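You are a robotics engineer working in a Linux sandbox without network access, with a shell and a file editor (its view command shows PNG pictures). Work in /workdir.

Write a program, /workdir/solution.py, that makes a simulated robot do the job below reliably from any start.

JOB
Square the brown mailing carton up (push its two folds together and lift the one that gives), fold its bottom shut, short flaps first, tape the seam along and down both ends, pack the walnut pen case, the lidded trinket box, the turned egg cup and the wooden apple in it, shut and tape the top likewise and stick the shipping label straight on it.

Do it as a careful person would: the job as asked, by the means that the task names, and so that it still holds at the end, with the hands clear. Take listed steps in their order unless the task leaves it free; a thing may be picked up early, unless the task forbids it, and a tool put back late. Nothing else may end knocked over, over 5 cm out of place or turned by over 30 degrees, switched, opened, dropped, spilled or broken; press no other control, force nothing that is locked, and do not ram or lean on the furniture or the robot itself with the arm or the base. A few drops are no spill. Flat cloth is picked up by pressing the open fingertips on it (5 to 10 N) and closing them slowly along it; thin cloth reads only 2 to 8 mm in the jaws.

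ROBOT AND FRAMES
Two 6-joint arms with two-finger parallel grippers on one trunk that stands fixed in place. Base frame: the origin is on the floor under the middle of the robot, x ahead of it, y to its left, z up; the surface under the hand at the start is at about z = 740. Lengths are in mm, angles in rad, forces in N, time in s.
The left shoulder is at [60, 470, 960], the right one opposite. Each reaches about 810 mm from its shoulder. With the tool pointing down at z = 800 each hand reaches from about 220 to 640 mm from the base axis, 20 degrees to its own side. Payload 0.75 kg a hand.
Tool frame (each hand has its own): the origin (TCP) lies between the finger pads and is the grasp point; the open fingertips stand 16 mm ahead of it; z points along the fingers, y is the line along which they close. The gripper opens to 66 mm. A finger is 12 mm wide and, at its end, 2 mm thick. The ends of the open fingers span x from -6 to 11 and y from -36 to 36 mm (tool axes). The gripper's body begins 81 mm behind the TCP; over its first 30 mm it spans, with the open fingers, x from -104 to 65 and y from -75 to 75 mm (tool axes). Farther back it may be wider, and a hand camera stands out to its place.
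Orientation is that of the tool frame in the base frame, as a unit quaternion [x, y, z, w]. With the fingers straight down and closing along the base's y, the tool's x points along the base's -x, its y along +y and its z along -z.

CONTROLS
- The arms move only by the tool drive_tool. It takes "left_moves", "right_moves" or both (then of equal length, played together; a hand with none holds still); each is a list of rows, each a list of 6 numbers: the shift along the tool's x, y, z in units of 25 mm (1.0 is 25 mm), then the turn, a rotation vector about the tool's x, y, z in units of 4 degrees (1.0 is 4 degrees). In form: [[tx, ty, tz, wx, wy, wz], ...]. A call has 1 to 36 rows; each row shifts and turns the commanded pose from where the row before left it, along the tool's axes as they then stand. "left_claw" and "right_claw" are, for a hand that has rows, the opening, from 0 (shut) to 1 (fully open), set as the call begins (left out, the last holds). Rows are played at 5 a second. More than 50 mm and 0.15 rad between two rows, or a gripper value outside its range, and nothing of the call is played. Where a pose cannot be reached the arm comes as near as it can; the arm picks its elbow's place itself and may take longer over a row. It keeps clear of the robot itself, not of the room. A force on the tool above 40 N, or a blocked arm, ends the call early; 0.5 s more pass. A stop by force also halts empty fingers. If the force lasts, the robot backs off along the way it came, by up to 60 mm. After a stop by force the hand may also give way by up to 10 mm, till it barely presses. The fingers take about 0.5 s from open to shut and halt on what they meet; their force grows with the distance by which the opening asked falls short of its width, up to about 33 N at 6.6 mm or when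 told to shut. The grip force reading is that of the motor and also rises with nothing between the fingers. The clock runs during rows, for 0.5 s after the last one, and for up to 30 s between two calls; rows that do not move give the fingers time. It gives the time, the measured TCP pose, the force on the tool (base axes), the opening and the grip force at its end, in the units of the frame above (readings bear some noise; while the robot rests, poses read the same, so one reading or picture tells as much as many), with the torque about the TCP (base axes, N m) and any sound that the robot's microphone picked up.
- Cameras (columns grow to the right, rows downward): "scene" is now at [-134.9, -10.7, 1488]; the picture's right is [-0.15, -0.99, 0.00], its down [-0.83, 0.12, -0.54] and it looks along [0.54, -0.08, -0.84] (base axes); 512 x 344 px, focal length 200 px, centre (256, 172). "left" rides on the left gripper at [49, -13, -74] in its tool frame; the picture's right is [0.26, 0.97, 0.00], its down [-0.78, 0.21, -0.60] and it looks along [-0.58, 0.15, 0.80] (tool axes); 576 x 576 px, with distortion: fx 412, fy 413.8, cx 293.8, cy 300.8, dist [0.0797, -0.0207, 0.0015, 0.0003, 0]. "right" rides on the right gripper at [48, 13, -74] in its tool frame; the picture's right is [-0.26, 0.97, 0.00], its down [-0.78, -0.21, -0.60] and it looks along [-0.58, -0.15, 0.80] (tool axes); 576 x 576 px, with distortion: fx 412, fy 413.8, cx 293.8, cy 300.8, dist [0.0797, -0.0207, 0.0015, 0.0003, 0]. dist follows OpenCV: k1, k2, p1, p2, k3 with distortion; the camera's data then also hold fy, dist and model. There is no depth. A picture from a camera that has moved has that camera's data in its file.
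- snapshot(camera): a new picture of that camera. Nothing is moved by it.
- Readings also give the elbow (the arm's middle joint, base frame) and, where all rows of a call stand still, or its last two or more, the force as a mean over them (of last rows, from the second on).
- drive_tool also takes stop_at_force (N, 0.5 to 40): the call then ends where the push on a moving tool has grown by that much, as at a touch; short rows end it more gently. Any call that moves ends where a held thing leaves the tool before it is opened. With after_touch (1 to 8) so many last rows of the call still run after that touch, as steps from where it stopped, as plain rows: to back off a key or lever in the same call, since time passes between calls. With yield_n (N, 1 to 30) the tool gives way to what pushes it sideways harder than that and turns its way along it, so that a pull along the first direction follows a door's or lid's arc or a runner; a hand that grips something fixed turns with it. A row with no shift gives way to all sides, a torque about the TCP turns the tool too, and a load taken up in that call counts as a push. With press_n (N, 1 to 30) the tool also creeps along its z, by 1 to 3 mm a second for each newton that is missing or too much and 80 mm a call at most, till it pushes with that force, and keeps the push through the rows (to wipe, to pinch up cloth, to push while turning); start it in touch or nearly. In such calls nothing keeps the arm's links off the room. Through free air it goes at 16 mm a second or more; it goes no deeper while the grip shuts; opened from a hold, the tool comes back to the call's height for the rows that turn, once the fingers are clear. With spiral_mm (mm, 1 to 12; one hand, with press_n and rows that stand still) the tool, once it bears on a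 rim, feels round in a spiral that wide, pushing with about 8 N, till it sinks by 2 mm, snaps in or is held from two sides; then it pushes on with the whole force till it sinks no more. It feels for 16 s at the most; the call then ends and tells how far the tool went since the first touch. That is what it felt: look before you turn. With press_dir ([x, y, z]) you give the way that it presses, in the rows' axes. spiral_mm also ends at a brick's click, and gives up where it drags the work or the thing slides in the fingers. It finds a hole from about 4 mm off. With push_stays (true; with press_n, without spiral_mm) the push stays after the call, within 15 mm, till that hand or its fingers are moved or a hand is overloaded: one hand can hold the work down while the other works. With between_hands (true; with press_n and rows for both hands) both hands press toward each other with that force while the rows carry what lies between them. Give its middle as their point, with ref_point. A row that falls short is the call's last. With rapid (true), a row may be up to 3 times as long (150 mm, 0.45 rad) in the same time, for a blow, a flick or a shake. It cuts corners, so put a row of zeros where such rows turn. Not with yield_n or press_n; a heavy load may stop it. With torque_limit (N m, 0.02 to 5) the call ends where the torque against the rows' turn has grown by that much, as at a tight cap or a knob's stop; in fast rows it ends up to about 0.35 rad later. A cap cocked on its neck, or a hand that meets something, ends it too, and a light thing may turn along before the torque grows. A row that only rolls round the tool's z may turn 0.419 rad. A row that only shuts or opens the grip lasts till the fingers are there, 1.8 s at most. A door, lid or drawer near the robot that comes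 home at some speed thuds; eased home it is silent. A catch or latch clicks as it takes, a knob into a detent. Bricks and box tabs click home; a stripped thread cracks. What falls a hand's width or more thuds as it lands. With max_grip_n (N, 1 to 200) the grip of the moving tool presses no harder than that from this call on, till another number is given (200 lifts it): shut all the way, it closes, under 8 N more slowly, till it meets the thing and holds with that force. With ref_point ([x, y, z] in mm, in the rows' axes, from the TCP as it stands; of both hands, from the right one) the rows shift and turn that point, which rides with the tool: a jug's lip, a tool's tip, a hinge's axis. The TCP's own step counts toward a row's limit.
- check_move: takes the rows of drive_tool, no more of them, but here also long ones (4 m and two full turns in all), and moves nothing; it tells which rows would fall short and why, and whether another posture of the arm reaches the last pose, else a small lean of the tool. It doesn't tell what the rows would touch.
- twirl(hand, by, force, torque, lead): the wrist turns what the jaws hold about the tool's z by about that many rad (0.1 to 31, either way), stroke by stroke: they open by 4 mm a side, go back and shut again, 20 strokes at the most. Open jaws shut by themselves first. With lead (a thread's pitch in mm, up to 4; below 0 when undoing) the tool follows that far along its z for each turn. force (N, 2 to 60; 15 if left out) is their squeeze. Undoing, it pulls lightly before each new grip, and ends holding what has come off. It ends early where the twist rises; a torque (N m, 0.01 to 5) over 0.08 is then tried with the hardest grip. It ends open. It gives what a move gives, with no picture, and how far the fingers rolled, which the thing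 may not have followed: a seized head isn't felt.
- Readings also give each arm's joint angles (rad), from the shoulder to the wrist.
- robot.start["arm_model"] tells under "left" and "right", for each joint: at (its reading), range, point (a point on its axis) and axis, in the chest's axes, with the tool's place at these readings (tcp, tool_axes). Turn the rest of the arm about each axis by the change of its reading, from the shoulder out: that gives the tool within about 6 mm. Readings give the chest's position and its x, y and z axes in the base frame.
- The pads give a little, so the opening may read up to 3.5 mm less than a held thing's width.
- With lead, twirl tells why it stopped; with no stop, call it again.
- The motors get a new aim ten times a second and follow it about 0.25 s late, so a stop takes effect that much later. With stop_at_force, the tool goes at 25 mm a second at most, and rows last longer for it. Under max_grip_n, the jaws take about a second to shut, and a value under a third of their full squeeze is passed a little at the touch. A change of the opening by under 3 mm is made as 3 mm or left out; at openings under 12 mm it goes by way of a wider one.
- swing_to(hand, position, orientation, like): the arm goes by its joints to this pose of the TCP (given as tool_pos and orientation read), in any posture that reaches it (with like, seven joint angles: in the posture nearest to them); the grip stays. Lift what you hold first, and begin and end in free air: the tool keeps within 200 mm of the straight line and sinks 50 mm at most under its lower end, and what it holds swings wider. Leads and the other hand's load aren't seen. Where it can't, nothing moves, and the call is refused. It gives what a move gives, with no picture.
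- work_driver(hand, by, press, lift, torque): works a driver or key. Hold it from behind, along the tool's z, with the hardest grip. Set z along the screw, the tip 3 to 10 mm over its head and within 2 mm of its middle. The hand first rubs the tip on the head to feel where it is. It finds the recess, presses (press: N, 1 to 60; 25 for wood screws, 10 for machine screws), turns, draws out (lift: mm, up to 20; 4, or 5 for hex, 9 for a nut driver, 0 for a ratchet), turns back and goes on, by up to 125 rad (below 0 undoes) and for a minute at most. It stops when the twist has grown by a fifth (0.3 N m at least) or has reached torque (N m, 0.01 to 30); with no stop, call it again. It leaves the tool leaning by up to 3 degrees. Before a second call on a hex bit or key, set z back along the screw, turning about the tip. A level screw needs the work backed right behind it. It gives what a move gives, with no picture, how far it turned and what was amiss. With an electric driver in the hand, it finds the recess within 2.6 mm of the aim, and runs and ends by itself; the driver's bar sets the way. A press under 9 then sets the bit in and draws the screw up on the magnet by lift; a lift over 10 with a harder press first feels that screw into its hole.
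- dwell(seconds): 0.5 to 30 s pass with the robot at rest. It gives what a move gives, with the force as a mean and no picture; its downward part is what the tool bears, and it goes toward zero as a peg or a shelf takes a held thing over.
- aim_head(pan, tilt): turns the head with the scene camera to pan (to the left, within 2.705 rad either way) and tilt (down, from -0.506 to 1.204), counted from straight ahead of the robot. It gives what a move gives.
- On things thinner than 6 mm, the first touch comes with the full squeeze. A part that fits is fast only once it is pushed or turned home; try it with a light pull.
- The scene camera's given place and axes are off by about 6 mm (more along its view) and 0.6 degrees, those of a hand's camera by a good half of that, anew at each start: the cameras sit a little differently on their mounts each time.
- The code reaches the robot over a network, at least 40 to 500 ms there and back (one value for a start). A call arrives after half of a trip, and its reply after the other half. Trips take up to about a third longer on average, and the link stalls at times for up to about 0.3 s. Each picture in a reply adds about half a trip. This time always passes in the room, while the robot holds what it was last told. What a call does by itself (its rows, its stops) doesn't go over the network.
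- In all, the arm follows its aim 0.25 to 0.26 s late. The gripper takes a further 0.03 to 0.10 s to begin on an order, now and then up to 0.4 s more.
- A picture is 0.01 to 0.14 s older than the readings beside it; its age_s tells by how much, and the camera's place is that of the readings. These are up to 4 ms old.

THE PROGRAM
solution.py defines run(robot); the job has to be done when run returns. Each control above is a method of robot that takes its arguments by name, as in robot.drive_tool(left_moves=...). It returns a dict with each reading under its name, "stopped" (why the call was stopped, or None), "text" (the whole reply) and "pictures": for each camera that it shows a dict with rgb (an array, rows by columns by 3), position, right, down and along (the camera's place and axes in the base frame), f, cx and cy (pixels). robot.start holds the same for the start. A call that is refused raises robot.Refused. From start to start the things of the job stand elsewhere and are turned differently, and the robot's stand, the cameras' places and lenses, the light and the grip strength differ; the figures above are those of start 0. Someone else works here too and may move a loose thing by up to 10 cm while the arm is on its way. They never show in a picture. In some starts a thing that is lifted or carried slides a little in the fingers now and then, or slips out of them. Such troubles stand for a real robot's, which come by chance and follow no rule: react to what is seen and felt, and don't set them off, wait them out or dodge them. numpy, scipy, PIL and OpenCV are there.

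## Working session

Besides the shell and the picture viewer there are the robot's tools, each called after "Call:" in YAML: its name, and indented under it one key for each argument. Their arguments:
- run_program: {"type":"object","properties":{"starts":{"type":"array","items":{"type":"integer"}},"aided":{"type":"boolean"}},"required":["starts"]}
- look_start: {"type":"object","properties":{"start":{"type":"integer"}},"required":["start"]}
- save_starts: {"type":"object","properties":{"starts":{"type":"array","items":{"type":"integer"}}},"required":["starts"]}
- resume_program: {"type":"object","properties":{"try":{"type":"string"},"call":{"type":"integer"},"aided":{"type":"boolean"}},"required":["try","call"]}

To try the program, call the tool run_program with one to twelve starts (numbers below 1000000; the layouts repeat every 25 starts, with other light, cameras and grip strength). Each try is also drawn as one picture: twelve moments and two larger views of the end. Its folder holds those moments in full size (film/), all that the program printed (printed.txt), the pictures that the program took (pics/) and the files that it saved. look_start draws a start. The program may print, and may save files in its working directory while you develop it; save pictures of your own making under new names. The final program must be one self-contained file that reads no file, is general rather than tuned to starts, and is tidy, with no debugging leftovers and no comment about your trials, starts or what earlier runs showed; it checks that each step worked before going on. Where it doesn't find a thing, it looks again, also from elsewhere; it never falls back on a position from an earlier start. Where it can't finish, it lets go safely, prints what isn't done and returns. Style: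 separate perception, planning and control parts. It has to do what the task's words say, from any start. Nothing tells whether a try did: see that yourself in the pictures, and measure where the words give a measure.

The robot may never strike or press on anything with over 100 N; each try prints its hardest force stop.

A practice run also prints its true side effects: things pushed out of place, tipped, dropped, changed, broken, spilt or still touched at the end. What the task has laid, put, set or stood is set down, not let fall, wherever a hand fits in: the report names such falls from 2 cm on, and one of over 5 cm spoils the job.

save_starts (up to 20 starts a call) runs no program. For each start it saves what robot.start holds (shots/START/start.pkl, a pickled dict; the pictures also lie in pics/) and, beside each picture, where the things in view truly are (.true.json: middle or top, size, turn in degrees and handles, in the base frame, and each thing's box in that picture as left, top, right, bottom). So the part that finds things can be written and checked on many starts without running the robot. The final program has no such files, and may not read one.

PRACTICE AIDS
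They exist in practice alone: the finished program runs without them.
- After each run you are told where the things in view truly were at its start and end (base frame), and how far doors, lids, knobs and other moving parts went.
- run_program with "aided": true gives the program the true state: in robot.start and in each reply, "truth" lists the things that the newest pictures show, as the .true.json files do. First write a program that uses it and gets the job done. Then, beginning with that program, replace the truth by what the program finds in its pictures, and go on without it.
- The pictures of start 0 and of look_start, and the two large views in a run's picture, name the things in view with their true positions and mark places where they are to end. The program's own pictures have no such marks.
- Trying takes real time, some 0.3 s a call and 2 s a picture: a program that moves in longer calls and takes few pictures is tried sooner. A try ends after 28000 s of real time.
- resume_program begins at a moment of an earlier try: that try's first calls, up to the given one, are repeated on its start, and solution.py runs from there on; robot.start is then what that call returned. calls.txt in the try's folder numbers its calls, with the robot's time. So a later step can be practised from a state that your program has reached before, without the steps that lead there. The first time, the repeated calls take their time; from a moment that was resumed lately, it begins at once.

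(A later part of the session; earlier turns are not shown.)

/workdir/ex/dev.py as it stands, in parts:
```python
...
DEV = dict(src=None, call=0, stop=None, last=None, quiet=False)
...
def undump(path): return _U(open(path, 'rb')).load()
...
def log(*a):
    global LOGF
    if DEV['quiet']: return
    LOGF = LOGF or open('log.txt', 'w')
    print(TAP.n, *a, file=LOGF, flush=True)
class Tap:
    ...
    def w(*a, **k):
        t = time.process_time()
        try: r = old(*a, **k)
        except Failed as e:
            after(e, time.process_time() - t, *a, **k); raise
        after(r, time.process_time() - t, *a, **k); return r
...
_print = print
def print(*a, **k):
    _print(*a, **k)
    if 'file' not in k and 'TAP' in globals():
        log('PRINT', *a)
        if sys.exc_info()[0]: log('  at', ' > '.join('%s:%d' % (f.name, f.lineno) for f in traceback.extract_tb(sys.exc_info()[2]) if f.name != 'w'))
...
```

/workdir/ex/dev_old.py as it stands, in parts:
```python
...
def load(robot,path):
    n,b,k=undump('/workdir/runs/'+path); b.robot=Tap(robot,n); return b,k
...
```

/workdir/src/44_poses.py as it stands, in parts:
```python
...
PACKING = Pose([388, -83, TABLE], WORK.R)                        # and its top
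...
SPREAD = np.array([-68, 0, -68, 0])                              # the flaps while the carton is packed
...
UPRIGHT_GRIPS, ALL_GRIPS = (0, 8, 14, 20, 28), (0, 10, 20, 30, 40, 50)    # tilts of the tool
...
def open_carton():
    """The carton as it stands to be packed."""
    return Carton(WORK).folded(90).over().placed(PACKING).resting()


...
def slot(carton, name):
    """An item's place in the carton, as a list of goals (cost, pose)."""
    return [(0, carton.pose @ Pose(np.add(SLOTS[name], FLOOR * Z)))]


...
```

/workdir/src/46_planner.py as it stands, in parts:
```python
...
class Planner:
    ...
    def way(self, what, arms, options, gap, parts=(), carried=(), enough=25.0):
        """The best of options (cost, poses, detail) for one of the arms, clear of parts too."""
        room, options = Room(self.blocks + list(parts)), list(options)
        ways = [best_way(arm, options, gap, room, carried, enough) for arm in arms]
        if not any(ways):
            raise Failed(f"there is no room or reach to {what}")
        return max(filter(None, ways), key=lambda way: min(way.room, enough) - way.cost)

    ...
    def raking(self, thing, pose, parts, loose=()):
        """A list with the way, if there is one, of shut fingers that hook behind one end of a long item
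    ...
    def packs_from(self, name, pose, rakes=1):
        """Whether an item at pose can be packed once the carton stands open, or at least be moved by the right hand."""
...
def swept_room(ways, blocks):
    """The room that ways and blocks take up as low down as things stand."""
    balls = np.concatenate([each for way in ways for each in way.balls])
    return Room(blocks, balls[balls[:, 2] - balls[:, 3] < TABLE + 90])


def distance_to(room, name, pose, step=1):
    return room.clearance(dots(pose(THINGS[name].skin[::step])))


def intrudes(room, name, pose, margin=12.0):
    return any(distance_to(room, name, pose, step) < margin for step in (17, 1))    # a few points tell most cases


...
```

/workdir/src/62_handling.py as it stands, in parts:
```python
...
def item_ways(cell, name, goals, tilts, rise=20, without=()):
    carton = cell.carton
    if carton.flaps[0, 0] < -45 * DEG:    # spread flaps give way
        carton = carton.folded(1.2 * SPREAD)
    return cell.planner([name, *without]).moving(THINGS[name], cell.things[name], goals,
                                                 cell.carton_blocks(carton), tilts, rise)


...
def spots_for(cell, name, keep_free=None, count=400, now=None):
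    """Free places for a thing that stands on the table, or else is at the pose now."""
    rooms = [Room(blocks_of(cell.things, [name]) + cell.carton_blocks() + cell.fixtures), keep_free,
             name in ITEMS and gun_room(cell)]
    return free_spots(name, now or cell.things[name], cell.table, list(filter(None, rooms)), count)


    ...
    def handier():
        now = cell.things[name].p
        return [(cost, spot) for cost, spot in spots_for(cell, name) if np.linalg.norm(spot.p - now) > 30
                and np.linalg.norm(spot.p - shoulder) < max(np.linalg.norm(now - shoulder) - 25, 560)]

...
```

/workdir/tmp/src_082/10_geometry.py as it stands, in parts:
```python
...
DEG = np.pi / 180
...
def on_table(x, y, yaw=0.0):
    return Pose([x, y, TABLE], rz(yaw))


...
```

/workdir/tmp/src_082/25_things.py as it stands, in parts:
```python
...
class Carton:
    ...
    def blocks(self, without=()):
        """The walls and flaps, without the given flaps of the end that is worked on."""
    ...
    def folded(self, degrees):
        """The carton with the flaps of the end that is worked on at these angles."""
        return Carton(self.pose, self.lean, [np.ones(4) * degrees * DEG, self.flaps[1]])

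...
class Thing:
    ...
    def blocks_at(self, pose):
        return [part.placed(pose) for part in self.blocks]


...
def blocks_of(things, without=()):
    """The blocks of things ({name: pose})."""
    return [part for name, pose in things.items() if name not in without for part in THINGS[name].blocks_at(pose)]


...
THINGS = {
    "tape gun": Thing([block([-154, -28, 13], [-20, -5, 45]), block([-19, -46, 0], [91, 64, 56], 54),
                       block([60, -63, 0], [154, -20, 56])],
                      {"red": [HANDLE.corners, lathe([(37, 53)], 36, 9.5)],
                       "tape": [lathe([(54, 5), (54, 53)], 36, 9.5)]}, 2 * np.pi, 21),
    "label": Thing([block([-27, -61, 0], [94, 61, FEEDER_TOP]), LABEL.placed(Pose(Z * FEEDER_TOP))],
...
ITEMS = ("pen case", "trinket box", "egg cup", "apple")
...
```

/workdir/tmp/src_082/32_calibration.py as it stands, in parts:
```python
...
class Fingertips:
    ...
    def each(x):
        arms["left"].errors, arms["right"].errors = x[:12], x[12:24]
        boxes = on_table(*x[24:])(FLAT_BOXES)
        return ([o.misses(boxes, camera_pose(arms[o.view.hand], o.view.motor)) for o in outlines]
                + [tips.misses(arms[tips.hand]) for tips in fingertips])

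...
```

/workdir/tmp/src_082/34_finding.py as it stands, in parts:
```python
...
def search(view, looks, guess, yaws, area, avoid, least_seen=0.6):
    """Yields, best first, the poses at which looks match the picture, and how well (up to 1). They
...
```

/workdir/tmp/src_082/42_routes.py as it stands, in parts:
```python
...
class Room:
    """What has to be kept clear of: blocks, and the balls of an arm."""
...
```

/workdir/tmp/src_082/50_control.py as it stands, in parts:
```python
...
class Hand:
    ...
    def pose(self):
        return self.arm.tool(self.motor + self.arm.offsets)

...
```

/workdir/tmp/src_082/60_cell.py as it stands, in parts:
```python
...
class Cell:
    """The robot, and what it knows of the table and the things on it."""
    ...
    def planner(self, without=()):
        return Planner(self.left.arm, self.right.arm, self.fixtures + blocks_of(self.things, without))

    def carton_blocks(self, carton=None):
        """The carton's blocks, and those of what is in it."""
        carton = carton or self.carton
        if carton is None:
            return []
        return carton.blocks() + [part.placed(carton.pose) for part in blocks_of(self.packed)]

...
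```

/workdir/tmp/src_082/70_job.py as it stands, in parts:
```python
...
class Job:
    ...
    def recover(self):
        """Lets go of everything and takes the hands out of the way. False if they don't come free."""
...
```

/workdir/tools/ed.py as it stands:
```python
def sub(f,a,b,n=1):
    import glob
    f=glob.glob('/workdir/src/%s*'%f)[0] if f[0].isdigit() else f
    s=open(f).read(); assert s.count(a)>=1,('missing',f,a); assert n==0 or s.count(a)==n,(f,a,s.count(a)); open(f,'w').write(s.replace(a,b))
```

```bash
cd /workdir && cat tools/mock.py; cat tools/mock_more.py tools/mock_more2.py | head -120
```

```text
"""kinematic stand-in with perfect perception: mock.py [-v] layouts..  checks planning, rows and unplanned collisions"""
import sys,pickle,glob,time,traceback,os
exec(compile(''.join(open(f).read() for f in sorted(glob.glob('/workdir/src/*.py'))),'/workdir/solution.py','exec'))
np.set_printoptions(precision=1, suppress=True, linewidth=220)
V='-v' in sys.argv; L=pickle.load(open('/workdir/tmp/lay2.pkl','rb')); LAST=os.environ.get('LAST'); JIT=int(os.environ.get('JIT',0))
class Mock:
    class Refused(Exception): pass
    def __init__(s,lay):
        s.q=dict(lay['q']); s.gap={h:66. for h in HANDS}; s.A={h:Arm(h) for h in HANDS}; s.t=s.n=s.pics=0; s.start=s.rep(); s.cpu=time.process_time(); s.most=0
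    def rep(s):
        r=dict(stopped=None,text='',time=s.t,heard='rip')
        for h in HANDS:
            P=s.A[h].tool(s.q[h]); r[h+'_tool_pos']=P.p; r[h+'_orientation']=Rotation.from_matrix(P.R).as_quat(); r[h+'_joint angles']=np.insert(s.q[h],2,0); r[h+'_finger_gap']=s.gap[h]; r[h+'_force']=-s.cell.body.hands[h].push if hasattr(s,'cell') else [0,0,0]
        return r
    def drive_tool(s,**a):
        n=set(); s.n+=1
        for h in HANDS:
            if h+'_moves' not in a: continue
            assert 1<=len(a[h+'_moves'])<=36; n.add(len(a[h+'_moves'])); hand=s.cell.body.hands[h]; s.q[h]=hand.goal.copy()
            if hand.point.any() and abs(hand.push[2]+5.5)<1e-6 and s.cell.carton.pose.inverse()(hand.aim(hand.point))[0]<-112: s.q[h]=hand.arm.joints(hand.aim.shifted(-12*Z),hand.q)-hand.arm.offsets
            if h+'_claw' in a:
                s.gap[h]=a[h+'_claw']*66
                if s.gap[h]==0:
                    f=sys._getframe(1); names=[]
                    while f: names.append(f.f_code.co_name); name=f.f_locals.get('name') if f.f_code.co_name=='grip_on' else locals().get('name'); f=f.f_back
                    if 'claw' in names: s.gap[h]=THINGS[name].width-1 if 'grip_on' in names else 0 if 'take_label' in names else 3
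            for r in a[h+'_moves']: assert np.linalg.norm(r[:3])<=2 and np.linalg.norm(r[3:])*4*DEG<=.15
        assert len(n)==1; s.t+=.2*n.pop()+.5
        f=sys._getframe(1); names=[]
        while f: names.append(f.f_code.co_name); f=f.f_back
        return dict(s.rep(),heard='snap') if 'cut' in names else s.rep()
    def swing_to(s,hand,position,orientation,like): s.q[hand]=np.delete(like,2); s.t+=3; s.n+=1; return s.rep()
    def aim_head(s,**k): return s.rep()
    def dwell(s,**k): return s.rep()
def where():
    f,out=sys._getframe(2),[]
    while f and len(out)<2:
        if f.f_code.co_name not in('follow','move','press','travel','go','alone','trace','<lambda>','<dictcomp>'): out.append('%s:%d'%(f.f_code.co_name,f.f_lineno))
        f=f.f_back
    return '<'.join(out)
where2=lambda:' '.join(f.name for f in traceback.extract_stack())
find_on_table=lambda v,l,s,g=None,*a:g if s<4 else None
_follow=Body.follow; SEEN=set()
def follow(b,paths,claws=None,*a,**k):
    cell=b.robot.cell; n=max(map(len,paths.values())); w=where()
    for i in range(0,n,2):
        B={h:arm_balls(h.arm,paths[h][min(i,len(paths[h])-1)] if h in paths else h.q,hand_balls((claws or {}).get(h,h.gap) or h.gap,h.carried)) for h in b.hands.values()}
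        hits=[('arms',ball_gap(*B.values())+4)]
        for h in paths:
            hits+=[(h.name+' '+nm,Room(THINGS[nm].blocks_at(p)).clearance(B[h])+3) for nm,p in cell.things.items() if not(nm=='label' and 'take_label' in w+where2() or nm=='pen case' and 'rake' in w)]+[(h.name+' fixture',Room(cell.fixtures).clearance(B[h])+3),(h.name+' limit',100*(h.arm.spare(paths[h][min(i,len(paths[h])-1)])+.01))]
        for nm,c in hits:
            if c<0 and (nm,w) not in SEEN: SEEN.add((nm,w)); print('   HIT',nm,round(c),w)
    if b.right in paths and b.right.held and b.right.held[0]=='tape gun' and 'begin' in w+'begin'*('lay_gun' in w and sys._getframe(1).f_code.co_name=='travel'):
        gz=max(abs(b.right.arm.tool(q).R[2,2]) for q in paths[b.right])
        if V or gz>.66: print('   gz %.2f'%gz,len(paths[b.right]),w)
    return _follow(b,paths,claws,*a,**k)
Body.follow=follow
def calibrate_(c):
    body=c.body; lay=body.robot.lay; flat=lay['F']
    body.follow({hand: joint_path(hand.arm, [hand.q, PARKED[name]]) for name, hand in body.hands.items()})
    if JIT:
        for h in body.hands.values(): h.arm.errors=np.clip(RNG.normal(size=12),-1.8,1.8)*ERROR_SPREAD
    c.carton,c.table=lying_carton(flat,FLAT_LEAN),lay['table']
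def sight(c,name,view,anywhere=False):
    c.things.setdefault(name,c.body.robot.lay['T'][name]); return True
def track(c,*h,**k):
    c.body.robot.pics+=1+len(h)+len(c.parked()); return c.carton
Cell.calibrate,Cell.sight,Cell.track=calibrate_,sight,track
def view(e,h=None): e.body.robot.pics+=1; return 1
is_gone=lambda *a:False; Cell.has_slid=lambda *a:False; Eyes.view=view; taped_share=lambda *a:1
if os.path.exists('/workdir/tools/mock_more.py'): exec(open('/workdir/tools/mock_more.py').read())
_mv=Planner.moving
def mv(p,*a,**k):
    t=time.process_time(); r=_mv(p,*a,**k)
    if V: print('   moving',r and [(w.arm.name, round(w.room), w.detail.p[:2].round().tolist(), round(np.arccos(-w[1].R[2, 2]) / DEG)) for w in r], '%.1fs' % (time.process_time()-t))
    return r
Planner.moving=mv
_rk=Planner.raking
def rk(p,*a):
    r=_rk(p,*a)
    if 'approach' in where(): print('   rake',r and (round(r[0].room),round(np.arccos(-r[0][1].R[2,2])/DEG),round((r[0].detail[-1].yaw-r[0].detail[0].yaw)/DEG)))
    return r
Planner.raking=rk
_pw=plan_workplace
def plan_workplace(*a):
    t=time.process_time(); r=_pw(*a); print('   workplace',[(*p.p[:2].round().astype(int).tolist(),round(p.yaw/DEG)) for p in r[0]] or 'as is 0',r[2],'%.0fs'%(time.process_time()-t)); return r
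for s in [int(a) for a in sys.argv[1:] if a[0]!='-'] or range(25):
    RNG=np.random.default_rng(s+100*JIT); lay=dict(L[s]); J=lambda v:on_table(*(np.array(v)+(JIT>0)*RNG.normal(size=3)*[2,2,.01]))
    lay['F']=J(lay['flat']); lay['T']={n:J(v) for n,v in lay['things'].items()}; m=Mock(lay); m.lay=lay; job=Job(m); m.cell=job.cell; SEEN.clear(); t0=time.process_time(); print('LAYOUT',s,flush=True)
    for what,step in job.steps():
        t=time.process_time()
        try: step()
        except Failed as e:
            print('  FAILED',what,':',e,'@',' > '.join('%s:%d'%(f.name,f.lineno) for f in traceback.extract_tb(sys.exc_info()[2])[1:]),flush=True); TILES.append(picture(job.cell)); cv2.putText(TILES[-1],'%d %s'%(s,what),(2,14),0,.5,(0,0,0),1); break
        if V: print('  ',what,'calls',m.n,'t%.0f cpu %.0f'%(m.t,time.process_time()-t),flush=True)
        if what==LAST: break
    else: print('  OK calls',m.n,'pics',m.pics,'t %.0f cpu %.0f'%(m.t,time.process_time()-t0),flush=True)
if TILES:
    sys.path.append('/workdir/tools'); from mont import mont; mont(TILES[:12],'/workdir/tmp/m.png',3,1)
def why(arm,poses,gap,blocks,carried=(),q=None):
    out=[]
    for P in poses:
        q=arm.joints(P,q)
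        if q is None: out.append('far'); continue
        B=arm_balls(arm,q,hand_balls(gap,carried)); d=np.array([[Room([b]).clearance(x[None]) for x in B] for b in blocks]); i,j=np.unravel_index(d.argmin(),d.shape)
        out.append('sp%.0f q5 %.1f b%d/%d %.0f low%.0f'%(200*arm.spare(q),q[4],i,j,d[i,j],(B[18:37,2]-B[18:37,3]).min()-TABLE))
    print('     ',arm.name,' | '.join(out))
if os.environ.get('WHY'):
    _way=Planner.way
    def way(p,what,arms,options,gap,parts=(),carried=(),**k):
        options=list(options)
        try: return _way(p,what,arms,options,gap,parts,carried,**k)
        except Failed:
            if os.environ['WHY'] in what and 'ways:' not in where():
                print('   WHY',what,len(options),[tuple(b.pose.p[:2].round().astype(int).tolist()) for b in p.blocks])
                for o in options[:int(os.environ.get('N',3))]:
                    for a in arms: why(a,o[1],gap,p.blocks+list(parts),carried)
            raise
    Planner.way=way
def picture(cell,im=None,extra=()):
    S=.36
    def px(p): p=np.array(p,float)[...,:2]; return np.stack([(450-p[...,1])*S,(820-p[...,0])*S],-1).astype(np.int32)
    im=np.full((int(680*S),int(1280*S),3),255,np.uint8); cv2.polylines(im,[px(cell.table)],True,(255,150,100))
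    for b in cell.carton.blocks()+cell.fixtures: cv2.polylines(im,[cv2.convexHull(px(b.corners))],True,(0,120,200))
    for n,P in cell.things.items():
        for b in THINGS[n].blocks_at(P): cv2.polylines(im,[cv2.convexHull(px(b.skin))],True,{'pen':(20,50,90),'tri':(200,0,160),'egg':(0,180,180),'app':(0,140,0),'lab':(0,0,0),'tap':(0,0,255)}[n[:3]],2)
    for y in (470,-470): cv2.circle(im,tuple(px([60,y]).tolist()),int(600*S),(220,220,220))
    im[-1]=0; im[:,-1]=0; return im
TILES=[]
if os.environ.get('TURN'):
    _ct=check_tape
    def check_tape(cell):
        _ct(cell)
        if cell.packed and not hasattr(cell,'turned'):
            cell.turned=1; cell.carton=cell.carton.reversed(); print('   turning'); hold_shut(cell); cell.body.press({cell.left:0*Z}); cell.body.move({cell.left:cell.left.retreat(90)}); cell.park()
_pa=put_aside
def put_aside(cell,name,keep):
    if name=='tape gun':
        sp=spots_for(cell,name,keep); print('gun spots',[(s.p[:2].round().tolist(),round(s.yaw/DEG)) for c,s in sp[:8]], cell.things[name].p, cell.things[name].yaw/DEG)
    r=_pa(cell,name,keep); print('   aside',name,r, cell.things[name].p[:2])
    if not r and name in ITEMS:
        P=cell.planner([name]); print('   takes',[(t.arm.name[0],round(t.room),round(t.cost,1)) for g,t in P.takes(THINGS[name],cell.things[name],Room(P.blocks+cell.carton_blocks()),ALL_GRIPS)],'spots',sorted({tuple(s.p[:2].astype(int).tolist()) for c,s in spots_for(cell,name,keep)})[:30])
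    return r
```

```bash
cd /workdir && cat >> tools/mock_more.py <<'E'
MOVE=os.environ.get('MOVE')
if MOVE:
    _ci=Cell.close_in
    def close_in(c,hand,name,pose,near):
        m=c.body.robot
        if not hasattr(m,'k'): m.rng=np.random.default_rng(int(MOVE)*100+s); m.k=m.rng.integers(0,5)
        m.k-=name in ITEMS
        if m.k==-1 and name in ITEMS or MOVE=='89' and name=='trinket box' and m.k>-50:
            m.k=-99; p=c.things[name]; room=Room(blocks_of(c.things,[name])+c.carton_blocks()+c.fixtures)
            for _ in range(200):
                a,r=m.rng.uniform(0,7),m.rng.uniform(45,100); new=on_table(*(p.p[:2]+r*np.array([np.cos(a),np.sin(a)])),p.yaw+m.rng.normal()*.3)
                if MOVE=='89': new=on_table(613,-67,0)
                if MOVE=='89' or distance_to(room,name,new)>8 and cv2.pointPolygonTest(c.table,tuple(new.p[:2]),True)>40 and new.p[0]<680: break
            print('   moved',name,p.p[:2].round(),new.p[:2].round()); c.things[name]=new; raise Moved
        return _ci(c,hand,name,pose,near)
    Cell.close_in=close_in
class Moved(Exception): pass
def stepper(job,step):
    for _ in range(3):
        try: return step()
        except Moved: job.recover()
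E
sed -i 's/        try: step()$/        try: stepper(job,step)/' tools/mock.py; MOVE=89 LAST='pack the apple' python3 tools/mock.py 14 | cut -c1-200
```

```text
LAYOUT 14
   workplace as is 0 ['trinket box', 'apple', 'egg cup'] 1s
   moved apple [545.  83.] [613. -67.]
   workplace as is 0 ['trinket box', 'apple', 'egg cup'] 1s
   HIT right trinket box -3 move_item:2344<<genexpr>:2452
   workplace as is 0 [] 1s
   rake (26, 35, -40)
   rake (26, 35, -40)
```

```bash
cd /workdir && sed -i "s/if m.k==-1 and name in ITEMS or MOVE=='89'/if m.k==-1 and name in ITEMS and MOVE!='89' or MOVE=='89'/" tools/mock_more.py && cat > tmp/t3.py <<'E'
exec(open('/workdir/tools/rp.py').read())
DEV['quiet']=True
class T: n=0; t=0
TAP=T()
what,JOB,*_=undump(glob.glob('/workdir/runs/082_start89/ck_09*')[0]); cell=JOB.cell
_print({k:(v.p[:2],round(v.yaw/DEG)) for k,v in cell.things.items()})
name='pen case'; others = {each: pose for each, pose in cell.things.items() if each in ITEMS and each != name}
r=cell.planner(ITEMS).raking(THINGS[name], cell.things[name], cell.carton_blocks(),blocks_of(others))
_print([(w.room,w.cost,w.detail[-1].p,w.detail[-1].yaw/DEG) for w in r])
r=cell.planner(ITEMS).raking(THINGS[name], cell.things[name], cell.carton_blocks())
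_print([(w.room,w.cost,w.detail[-1].p,w.detail[-1].yaw/DEG) for w in r])
cell.things[name]=r[0].detail[-1]
_print(item_ways(cell,name,slot(cell.carton,name),UPRIGHT_GRIPS,100), item_ways(cell,name,spots_for(cell,name),ALL_GRIPS))
E
python3 tmp/t3.py | cut -c1-250; MOVE=89 LAST='pack the apple' python3 tools/mock.py 14 | cut -c1-200
```

```text
{'label': (array([662.5, 110. ]), -3), 'trinket box': (array([613. , -66.8]), 0), 'pen case': (array([ 644.7, -170.5]), -79), 'egg cup': (array([ 599.4, -376.5]), 60), 'apple': (array([ 406.4, -590.4]), 30), 'tape gun': (array([ 565.9, -497.9]), 2)}
[(np.float64(27.984477827043186), np.float64(10.110374213878428), array([ 618.7, -169.6,  740. ]), np.float64(-104.40321274754209))]
[(np.float64(19.519207767123675), np.float64(6.715677956761681), array([ 604.2, -163.8,  740. ]), np.float64(-119.40321274754209))]
None (<__main__.Way object at 0x7f20712a9910>, <__main__.Way object at 0x7f20712a9be0>)
LAYOUT 14
   workplace as is 0 ['trinket box', 'apple', 'egg cup'] 1s
   moved trinket box [582. -11.] [613. -67.]
   workplace as is 0 ['trinket box', 'egg cup'] 1s
   workplace as is 0 [] 1s
   rake (26, 35, -40)
   rake (26, 35, -40)
```

```bash
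cd /workdir && export OMP_NUM_THREADS=1 OPENBLAS_NUM_THREADS=1; (for k in 1 3; do MOVE=$k JIT=$k LAST='pack the apple' python3 tools/mock.py; done > tmp/ma.txt 2>&1 &) ; for k in 2 4; do MOVE=$k JIT=$k LAST='pack the apple' python3 tools/mock.py; done > tmp/mb.txt 2>&1; sleep 20; cat tmp/ma.txt tmp/mb.txt | grep -c LAYOUT; cat tmp/ma.txt tmp/mb.txt | grep 'LAYOUT\|moved\|FAIL\|Error' | grep -B2 'FAIL\|Error' | cut -c1-200
```

```text
Still running in the background as job /tmp/bash_jobs.1000/8aaba0795099 (pid 27018).
```

```bash
cd /workdir; cat /tmp/bash_jobs.1000/8aaba0795099/rc 2>/dev/null; cat /tmp/bash_jobs.1000/8aaba0795099/stdout 2>/dev/null | cut -c1-200; pgrep -fa mock.py; cat tmp/ma.txt tmp/mb.txt | grep -c LAYOUT; cat tmp/ma.txt tmp/mb.txt | grep 'LAYOUT\|moved\|FAIL\|Error' | grep -B2 'FAIL\|Error' | cut -c1-200
```

```text
98
LAYOUT 17
   moved pen case [ 591. -141.] [618. -46.]
  FAILED pack the pen case : the pen case doesn't get into the carton @ stepper:56 > <lambda>:3085 > pack:2521
--
LAYOUT 6
   moved pen case [ 636. -154.] [ 608. -109.]
  FAILED pack the pen case : the pen case doesn't get into the carton @ stepper:56 > <lambda>:3085 > pack:2521
--
LAYOUT 19
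   moved pen case [ 650. -146.] [ 596. -110.]
  FAILED pack the pen case : the pen case doesn't get into the carton @ stepper:56 > <lambda>:3085 > pack:2521
--
LAYOUT 4
   moved pen case [ 616. -217.] [ 583. -124.]
  FAILED pack the pen case : the pen case doesn't get into the carton @ stepper:56 > <lambda>:3085 > pack:2521
--
   moved pen case [ 520. -635.] [ 607. -617.]
LAYOUT 9
  FAILED stand it bottom up : there is no room or reach to stand the carton up @ stepper:56 > <lambda>:3079 > stand_up:2632 > standing_up:1460 > way:1413
--
LAYOUT 15
   moved pen case [ 440. -575.] [ 535. -543.]
  FAILED pack the pen case : the pen case doesn't get into the carton @ stepper:56 > <lambda>:3085 > pack:2521
```

```bash
cd /workdir; cat > tmp/t4.py <<'E'
import pickle,glob,numpy as np,re,sys
for d in sorted(glob.glob('/workdir/runs/07[3-9]_*')+glob.glob('/workdir/runs/082_*')):
    L=open(d+'/log.txt').read().split('\n')
    ev=[(int(l.split()[0]),l) for l in L if 'PRINT Trouble' in l and ('has been moved' in l or "where it seems" in l)]
    if not ev: continue
    T={}
    with open(d+'/rec.pkl','rb') as f:
        while True:
            try: n,k,a,rep=pickle.load(f)
            except Exception: break
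            if isinstance(rep,dict):
                for t in rep.get('truth') or []:
                    if 'carton' not in t['name']: T.setdefault(t['name'],[]).append((n,np.array(t['centre'][:2]),t.get('yaw')))
    n0,l=ev[0]; nm=re.search(r"': the (.*?) (has been|isn't)",l).group(1); key=[k for k in T if nm in k and 'feeder' not in k][0]
    s=T[key]; j=[(a,b) for a,b in zip(s,s[1:]) if n0-8<=b[0]<=n0+20 and np.linalg.norm(a[1]-b[1])>8]
    print(d[-14:],l.split("'")[1],nm,[(a[1].round().tolist(),b[1].round().tolist(),round(np.linalg.norm(a[1]-b[1])),round(b[2]-a[2])) for a,b in j][:2])
E
python3 tmp/t4.py | cut -c1-200; cat tmp/ma.txt tmp/mb.txt | grep -c LAYOUT; grep -n 'FAIL' tmp/ma.txt tmp/mb.txt | cut -c1-90; grep -n 'LAYOUT 0' tmp/ma.txt tmp/mb.txt
```

```text
uns/074_start6 pack the pen case pen case [([634.0, -157.0], [633.0, -178.0], 21, 0), ([633.0, -178.0], [628.0, -251.0], 73, -3)]
uns/074_start8 make room trinket box [([348.0, 94.0], [307.0, 132.0], 56, 1), ([307.0, 132.0], [279.0, 157.0], 38, 1)]
uns/076_start1 make room pen case [([535.0, 126.0], [465.0, 75.0], 87, 0)]
uns/076_start2 make room trinket box [([281.0, 25.0], [337.0, 37.0], 57, -3)]
uns/076_start8 make room pen case [([608.0, -129.0], [628.0, -171.0], 47, 0), ([628.0, -171.0], [641.0, -199.0], 31, 1)]
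ns/077_start32 make room egg cup [([281.0, -94.0], [340.0, -107.0], 60, -1)]
ns/078_start48 pack the egg cup egg cup [([291.0, -418.0], [376.0, -387.0], 90, -4), ([376.0, -386.0], [396.0, -101.0], 286, -183)]
ns/079_start50 make room trinket box [([300.0, 1.0], [318.0, 50.0], 52, -3)]
ns/079_start53 make room apple [([452.0, 149.0], [408.0, 128.0], 49, 0), ([408.0, 128.0], [364.0, 107.0], 49, 4)]
ns/079_start59 make room trinket box [([434.0, 142.0], [372.0, 150.0], 63, 8), ([372.0, 150.0], [361.0, 151.0], 11, 0)]
ns/079_start60 pack the pen case pen case [([430.0, -313.0], [498.0, -311.0], 68, -1), ([498.0, -311.0], [522.0, -311.0], 24, 0)]
ns/079_start72 pack the pen case pen case []
ns/082_start79 pack the apple apple [([572.0, -432.0], [545.0, -360.0], 77, 8), ([545.0, -360.0], [537.0, -338.0], 23, 2)]
ns/082_start89 make room trinket box [([582.0, -11.0], [610.0, -65.0], 61, -3)]
ns/082_start96 pack the trinket box trinket box [([601.0, -380.0], [601.0, -312.0], 68, -2), ([601.0, -312.0], [601.0, -303.0], 9, 0)]
ns/082_start97 make room pen case [([561.0, -154.0], [590.0, -243.0], 94, 1)]
100
tmp/ma.txt:118:  FAILED pack the pen case : the pen case doesn't get into the carton @ ste
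tmp/ma.txt:211:  FAILED pack the pen case : the pen case doesn't get into the carton @ ste
tmp/ma.txt:294:  FAILED pack the pen case : the pen case doesn't get into the carton @ ste
tmp/mb.txt:36:  FAILED pack the pen case : the pen case doesn't get into the carton @ step
tmp/mb.txt:60:  FAILED stand it bottom up : there is no room or reach to stand the carton 
tmp/mb.txt:106:  FAILED pack the pen case : the pen case doesn't get into the carton @ ste
tmp/ma.txt:1:LAYOUT 0
tmp/ma.txt:164:LAYOUT 0
tmp/mb.txt:1:LAYOUT 0
tmp/mb.txt:160:LAYOUT 0
```

```bash
cd /workdir && export OMP_NUM_THREADS=1 OPENBLAS_NUM_THREADS=1; r(){ k=$1; shift; MOVE=$k JIT=$k LAST='pack the apple' python3 tools/mock.py $@ | grep -v workplace | cut -c1-130; cp tmp/m.png tmp/m$k.png; }; r 1 17; r 3 6 19; r 2 4 9 15; python3 tools/mont.py tmp/m.png 1 1 tmp/m1.png tmp/m3.png tmp/m2.png; grep -n "def grips" -A22 src/44_poses.py; grep -n "GRIPS" src/44_poses.py
```

```text
LAYOUT 17
   moved pen case [ 591. -141.] [618. -46.]
  FAILED pack the pen case : the pen case doesn't get into the carton @ stepper:56 > <lambda>:3085 > pack:2521
LAYOUT 6
   HIT left label -5 begin:2135<put_down:2350
   HIT left label -6 put_down:2351<move_item:2345
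   HIT right label -7 move_item:2344<fetch:2492
   HIT right label -5 begin:2135<put_down:2350
   moved pen case [ 636. -154.] [ 608. -109.]
  FAILED pack the pen case : the pen case doesn't get into the carton @ stepper:56 > <lambda>:3085 > pack:2521
LAYOUT 19
   rake (24, 45, -25)
   rake (24, 45, -25)
   moved pen case [ 650. -146.] [ 596. -110.]
  FAILED pack the pen case : the pen case doesn't get into the carton @ stepper:56 > <lambda>:3085 > pack:2521
LAYOUT 4
   rake (14, 35, -55)
   rake (14, 35, -55)
   moved pen case [ 616. -217.] [ 583. -124.]
  FAILED pack the pen case : the pen case doesn't get into the carton @ stepper:56 > <lambda>:3085 > pack:2521
LAYOUT 9
  FAILED stand it bottom up : there is no room or reach to stand the carton up @ stepper:56 > <lambda>:3079 > stand_up:2632 > stan
LAYOUT 15
   HIT left label -3 begin:2135<put_down:2350
   HIT left label -3 put_down:2351<move_item:2345
   moved pen case [ 440. -575.] [ 535. -543.]
  FAILED pack the pen case : the pen case doesn't get into the carton @ stepper:56 > <lambda>:3085 > pack:2521
185:def grips(thing, tilts):
186-    """(cost, the tool's pose in the thing's frame) for the ways to hold an item, cheapest first."""
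187-    options = [(0.12 * tilt + 0.12 * abs(along) + (sign < 0) * 0.1,
188-                tip_at(np.array([along, 0, thing.hold]), ry(sign * tilt * DEG) @ axes(-Z, X),
189-                       z=FINGERTIP - thing.depth))
190-               for tilt in tilts for sign in SIGNS[:1 + (tilt > 0)]
191-               for along in ((0, 25, -25) if thing.symmetry else (0,))]
192-    return sorted(options, key=lambda option: option[0])
193-
194-
13:UPRIGHT_GRIPS, ALL_GRIPS = (0, 8, 14, 20, 28), (0, 10, 20, 30, 40, 50)    # tilts of the tool
```

View /workdir/tmp/m.png

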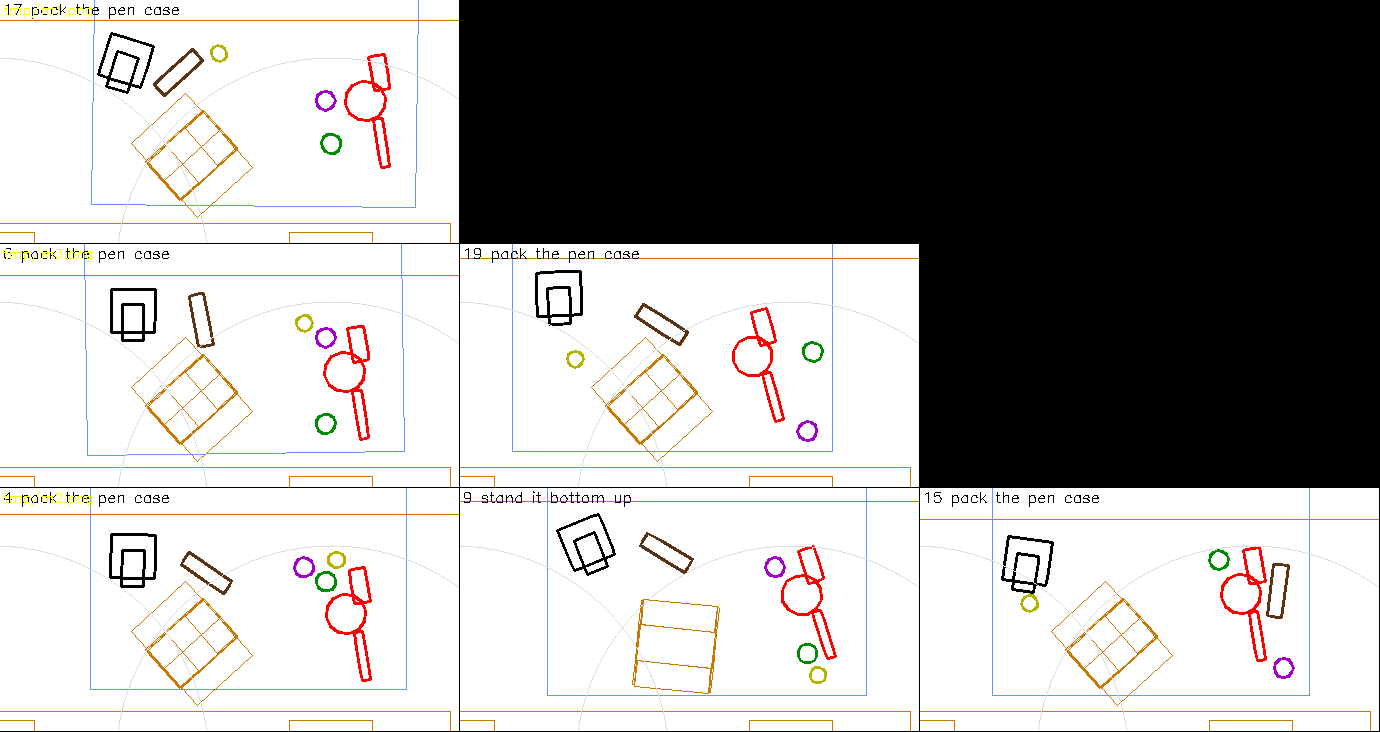

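```bash
cd /workdir && cat > tmp/e1.py <<'E'
import sys; sys.path.append('/workdir/tools')
from ed import sub
sub('70','''        fetches the items that would be out of reach behind it."""''','''        fetches the items that would be hard to reach behind it."""''')
sub('70','''                far = [name for name in unfetched if not cell.planner(ITEMS).packs_from(name, cell.things[name])]
''','''                far = [name for name in unfetched if is_behind_carton(name, cell.things[name])
                       or not cell.planner(ITEMS).packs_from(name, cell.things[name])]
''')
sub('46','''def plan_workplace(''','''def is_behind_carton(name, pose):
    """Whether an item will be hidden by the open carton, or nearly so."""
    return pose.p[0] > PACKING.p[0] and intrudes(Room(open_carton().folded(SPREAD).blocks()), name, pose, 130)


def plan_workplace(''')
sub('62','''    """The free places from which an item can be packed later on."""
    planner = cell.planner(ITEMS)
    return [(cost, spot) for cost, spot in spots_for(cell, name, keep_free, 30) if planner.packs_from(name, spot, 0)]
''','''    """The free places from which an item can be packed later on."""
    planner = cell.planner(ITEMS)
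    return sorted(((cost + 6 * is_behind_carton(name, spot), spot) for cost, spot in spots_for(cell, name, keep_free, 30)
                   if planner.packs_from(name, spot, 0)), key=lambda each: each[0])
''')
sub('62','''    """As move_item, but if need be the item is first brought to a handier place, and other items
    are cleared out of its way."""''','''    """As move_item, but if need be the item is first brought to a handier place, and other things
    are cleared out of its way."""''')
sub('62','''        ways, passed = item_ways(cell, name, handier(), ALL_GRIPS, without=ITEMS), [cell.things[name]]
        if not ways and thing.symmetry:
            ways = cell.planner(ITEMS).raking(thing, cell.things[name], cell.carton_blocks())
            passed = ways and ways[0].detail
        if not ways:
            return None
        keep_free = swept_room(ways[:1], [part for each in passed for part in thing.blocks_at(each)])
        others = [each for each in ITEMS if each in cell.things and each != name
                  and intrudes(keep_free, each, cell.things[each])]
''','''        for loose in (ITEMS, [*ITEMS, "tape gun"]):
            ways, passed = item_ways(cell, name, handier(), ALL_GRIPS, without=loose), [cell.things[name]]
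            if not ways and thing.symmetry:
                ways = cell.planner(loose).raking(thing, cell.things[name], cell.carton_blocks())
                passed = ways and ways[0].detail
            if ways:
                break
        else:
            return None
        keep_free = swept_room(ways[:1], [part for each in passed for part in thing.blocks_at(each)])
        others = [each for each in loose if each in cell.things and each != name
                  and intrudes(keep_free, each, cell.things[each])]
''')
E
python3 tmp/e1.py; export OMP_NUM_THREADS=1 OPENBLAS_NUM_THREADS=1; r(){ k=$1; shift; MOVE=$k JIT=$k python3 tools/mock.py $@ | grep -v workplace | cut -c1-130; }; (r 1 17; r 3 6 19) > tmp/ma.txt & r 2 4 15; wait; cat tmp/ma.txt; WHY='stand the' JIT=2 LAST='stand it bottom up' python3 tools/mock.py 9 | cut -c1-700; sed -n 1,32p src/44_poses.py
```

```text
LAYOUT 4
   rake (14, 35, -55)
   rake (14, 35, -55)
   moved pen case [ 616. -217.] [ 623. -161.]
  OK calls 640 pics 149 t 1211 cpu 18
LAYOUT 15
   HIT left label -3 begin:2140<put_down:2355
   HIT left label -3 put_down:2356<move_item:2350
   moved egg cup [500. 145.] [457. 120.]
  OK calls 646 pics 149 t 1203 cpu 23
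LAYOUT 17
   moved pen case [ 591. -141.] [618. -46.]
  FAILED pack the pen case : the pen case doesn't get into the carton @ stepper:56 > <lambda>:3094 > pack:2530
LAYOUT 6
   HIT left label -5 begin:2140<put_down:2355
   HIT left label -6 put_down:2356<move_item:2350
   moved apple [520. 100.] [493. 146.]
  OK calls 659 pics 167 t 1264 cpu 22
LAYOUT 19
   rake (24, 45, -25)
   rake (24, 45, -25)
   moved pen case [ 650. -146.] [ 596. -110.]
  FAILED pack the pen case : the pen case doesn't get into the carton @ stepper:56 > <lambda>:3094 > pack:2530
LAYOUT 9
   workplace [(378, -170, -96)] ['trinket box', 'apple', 'egg cup'] 4s
   workplace as is 0 [] 1s
   workplace as is 0 [] 1s
   WHY stand the carton up 2 [(-101, 0), (60, -470), (60, -470), (60, 470), (60, 470), (1027, 0), (413, -561), (523, -499), (606, -526), (669, 99), (638, 86), (360, -515), (600, -425), (300, -545), (500, -650)]
      right sp121 q5 1.2 b0/11 22 low140 | sp142 q5 1.2 b0/18 23 low121 | sp149 q5 1.3 b0/18 -0 low97 | sp112 q5 1.5 b0/36 7 low65 | sp136 q5 1.5 b0/18 33 low110 | sp124 q5 1.3 b0/23 77 low164 | sp51 q5 1.1 b2/37 96 low212 | sp-3 q5 0.9 b2/37 99 low249 | sp82 q5 0.9 b2/37 96 low276 | sp113 q5 1.0 b2/37 89 low289 | sp91 q5 1.2 b2/37 77 low291 | sp64 q5 1.4 b2/37 65 low280 | sp24 q5 1.6 b2/37 56 low252 | sp30 q5 1.6 b2/37 56 low236 | sp55 q5 1.4 b2/37 62 low281 | sp82 q5 1.1 b2/37 77 low312
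      right sp155 q5 1.2 b0/2 22 low140 | sp152 q5 1.2 b0/27 23 low121 | sp149 q5 1.3 b0/27 -0 low97 | sp112 q5 1.5 b0/36 7 low65 | sp136 q5 1.5 b0/27 34 low110 | sp155 q5 1.3 b0/22 77 low163 | sp164 q5 1.1 b2/37 96 low211 | sp150 q5 0.9 b2/37 99 low248 | sp133 q5 0.9 b2/37 96 low274 | sp113 q5 1.0 b2/37 89 low288 | sp91 q5 1.2 b2/37 77 low290 | sp64 q5 1.4 b2/37 65 low280 | sp24 q5 1.6 b2/37 56 low252 | sp30 q5 1.6 b2/37 56 low236 | sp55 q5 1.4 b2/37 62 low281 | sp82 q5 1.1 b2/37 77 low312
  FAILED stand it bottom up : there is no room or reach to stand the carton up @ stepper:56 > <lambda>:3088 > stand_up:2641 > standing_up:1460 > way:13 > way:1413
# ======================================================================================
# Planning: where the tool stands against the things (angles in degrees)
# ======================================================================================

WORK = Pose([366, -75, TABLE], rz(-48 * DEG))                    # where both hands reach the carton's bottom
PACKING = Pose([388, -83, TABLE], WORK.R)                        # and its top
TIPPED = Pose([390, -130, TABLE], rz(-68 * DEG) @ rx(-SQUARE))   # where it lies while it is turned over
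PARKED = {"left": np.array([0.11, -0.22, 1.5, 0.62, 1.78, -1.48]),       # out of the way, watching the carton
          "right": np.array([-0.4, -0.26, 1.53, 0.57, 2.0, -1.85])}
SIGNS = (1, -1)
SPREAD = np.array([-68, 0, -68, 0])                              # the flaps while the carton is packed
UPRIGHT = -9                                                     # the long ones before they are folded
UPRIGHT_GRIPS, ALL_GRIPS = (0, 8, 14, 20, 28), (0, 10, 20, 30, 40, 50)    # tilts of the tool

# The places in the carton, from its floor's middle. The gripper only fits in near the middle,
# so the last two items stand on the pen case.
SLOTS = {"pen case": (0, -9, 0), "trinket box": (0, 43, 0), "egg cup": (36, -9, 26), "apple": (-34, -9, 26)}


def open_carton():
    """The carton as it stands to be packed."""
    return Carton(WORK).folded(90).over().placed(PACKING).resting()


def at_work(carton):
    """The carton as it should stand for the work on its upper end."""
    return carton.placed(PACKING if carton.flaps[1, 0] > 1 else WORK).resting()


def has_strayed(carton, distance, angle):
    return np.any(np.array(at_work(carton).pose.apart(carton.pose)) > [distance, angle * DEG])
```

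```bash
cd /workdir && cat runs/07[6-9]_*/log.txt runs/082_*/log.txt | grep ' WAY ' | grep 'room' | grep -v 'no room' | sed 's/^[0-9]* WAY //; s/ cost.*//' | awk '{r=$NF; $NF=""; a[$0]=a[$0]" "r} END{for(k in a) print k":"a[k]}' | python3 -c "
import sys
for l in sys.stdin:
    k,v=l.split(':'); v=sorted(map(int,v.split())); print(k,len(v),v[:8],v[len(v)//2])"; grep -n "def drawn_back" -A8 src/44_poses.py
```

```text
fold the near short flap room  91 [7, 7, 7, 7, 8, 8, 8, 8] 13
stand the carton up room  91 [5, 7, 7, 7, 7, 7, 7, 7] 7
lift the right fold room  150 [7, 8, 8, 10, 10, 10, 12, 12] 26
hold the flaps down room  112 [60, 60, 60, 60, 60, 60, 60, 60] 60
tip the carton over room  90 [7, 9, 9, 11, 11, 11, 11, 11] 12
hold the carton room  101 [44, 46, 46, 46, 48, 48, 48, 49] 55
fold the long flap room  202 [20, 20, 20, 20, 20, 21, 21, 21] 47
raise the flaps room  90 [9, 9, 9, 9, 9, 9, 9, 9] 25
pinch the long flap room  91 [4, 4, 5, 5, 6, 6, 6, 6] 25
take the tape gun room  516 [5, 5, 11, 11, 11, 11, 11, 11] 20
fold the far short flap room  91 [8, 8, 8, 8, 8, 8, 8, 8] 9
press the label down room  39 [53, 55, 57, 57, 57, 57, 57, 58] 58
stop the left fold room  150 [14, 14, 14, 17, 17, 17, 17, 17] 17
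slide the carton room  78 [6, 19, 30, 30, 30, 35, 38, 39] 60
tape the seam room  208 [8, 8, 8, 8, 8, 8, 8, 8] 17
121:def drawn_back(pose, stages, axis):
122-    """The pose drawn back and leant about its fingertips, for each of stages (distance, lean)."""
123-    return [pose.backed(back).turned(axis * lean * DEG, pose.backed(back)(FINGERTIP * Z)) for back, lean in stages]
124-
125-
126-GUN_GRIP = tip_at(np.array([-40, -17, 13]), axes(-Z, X))     # the tool in the gun's frame
127-
128-
129-def gun_lift(pose, grip, lean, swing, pull):
```

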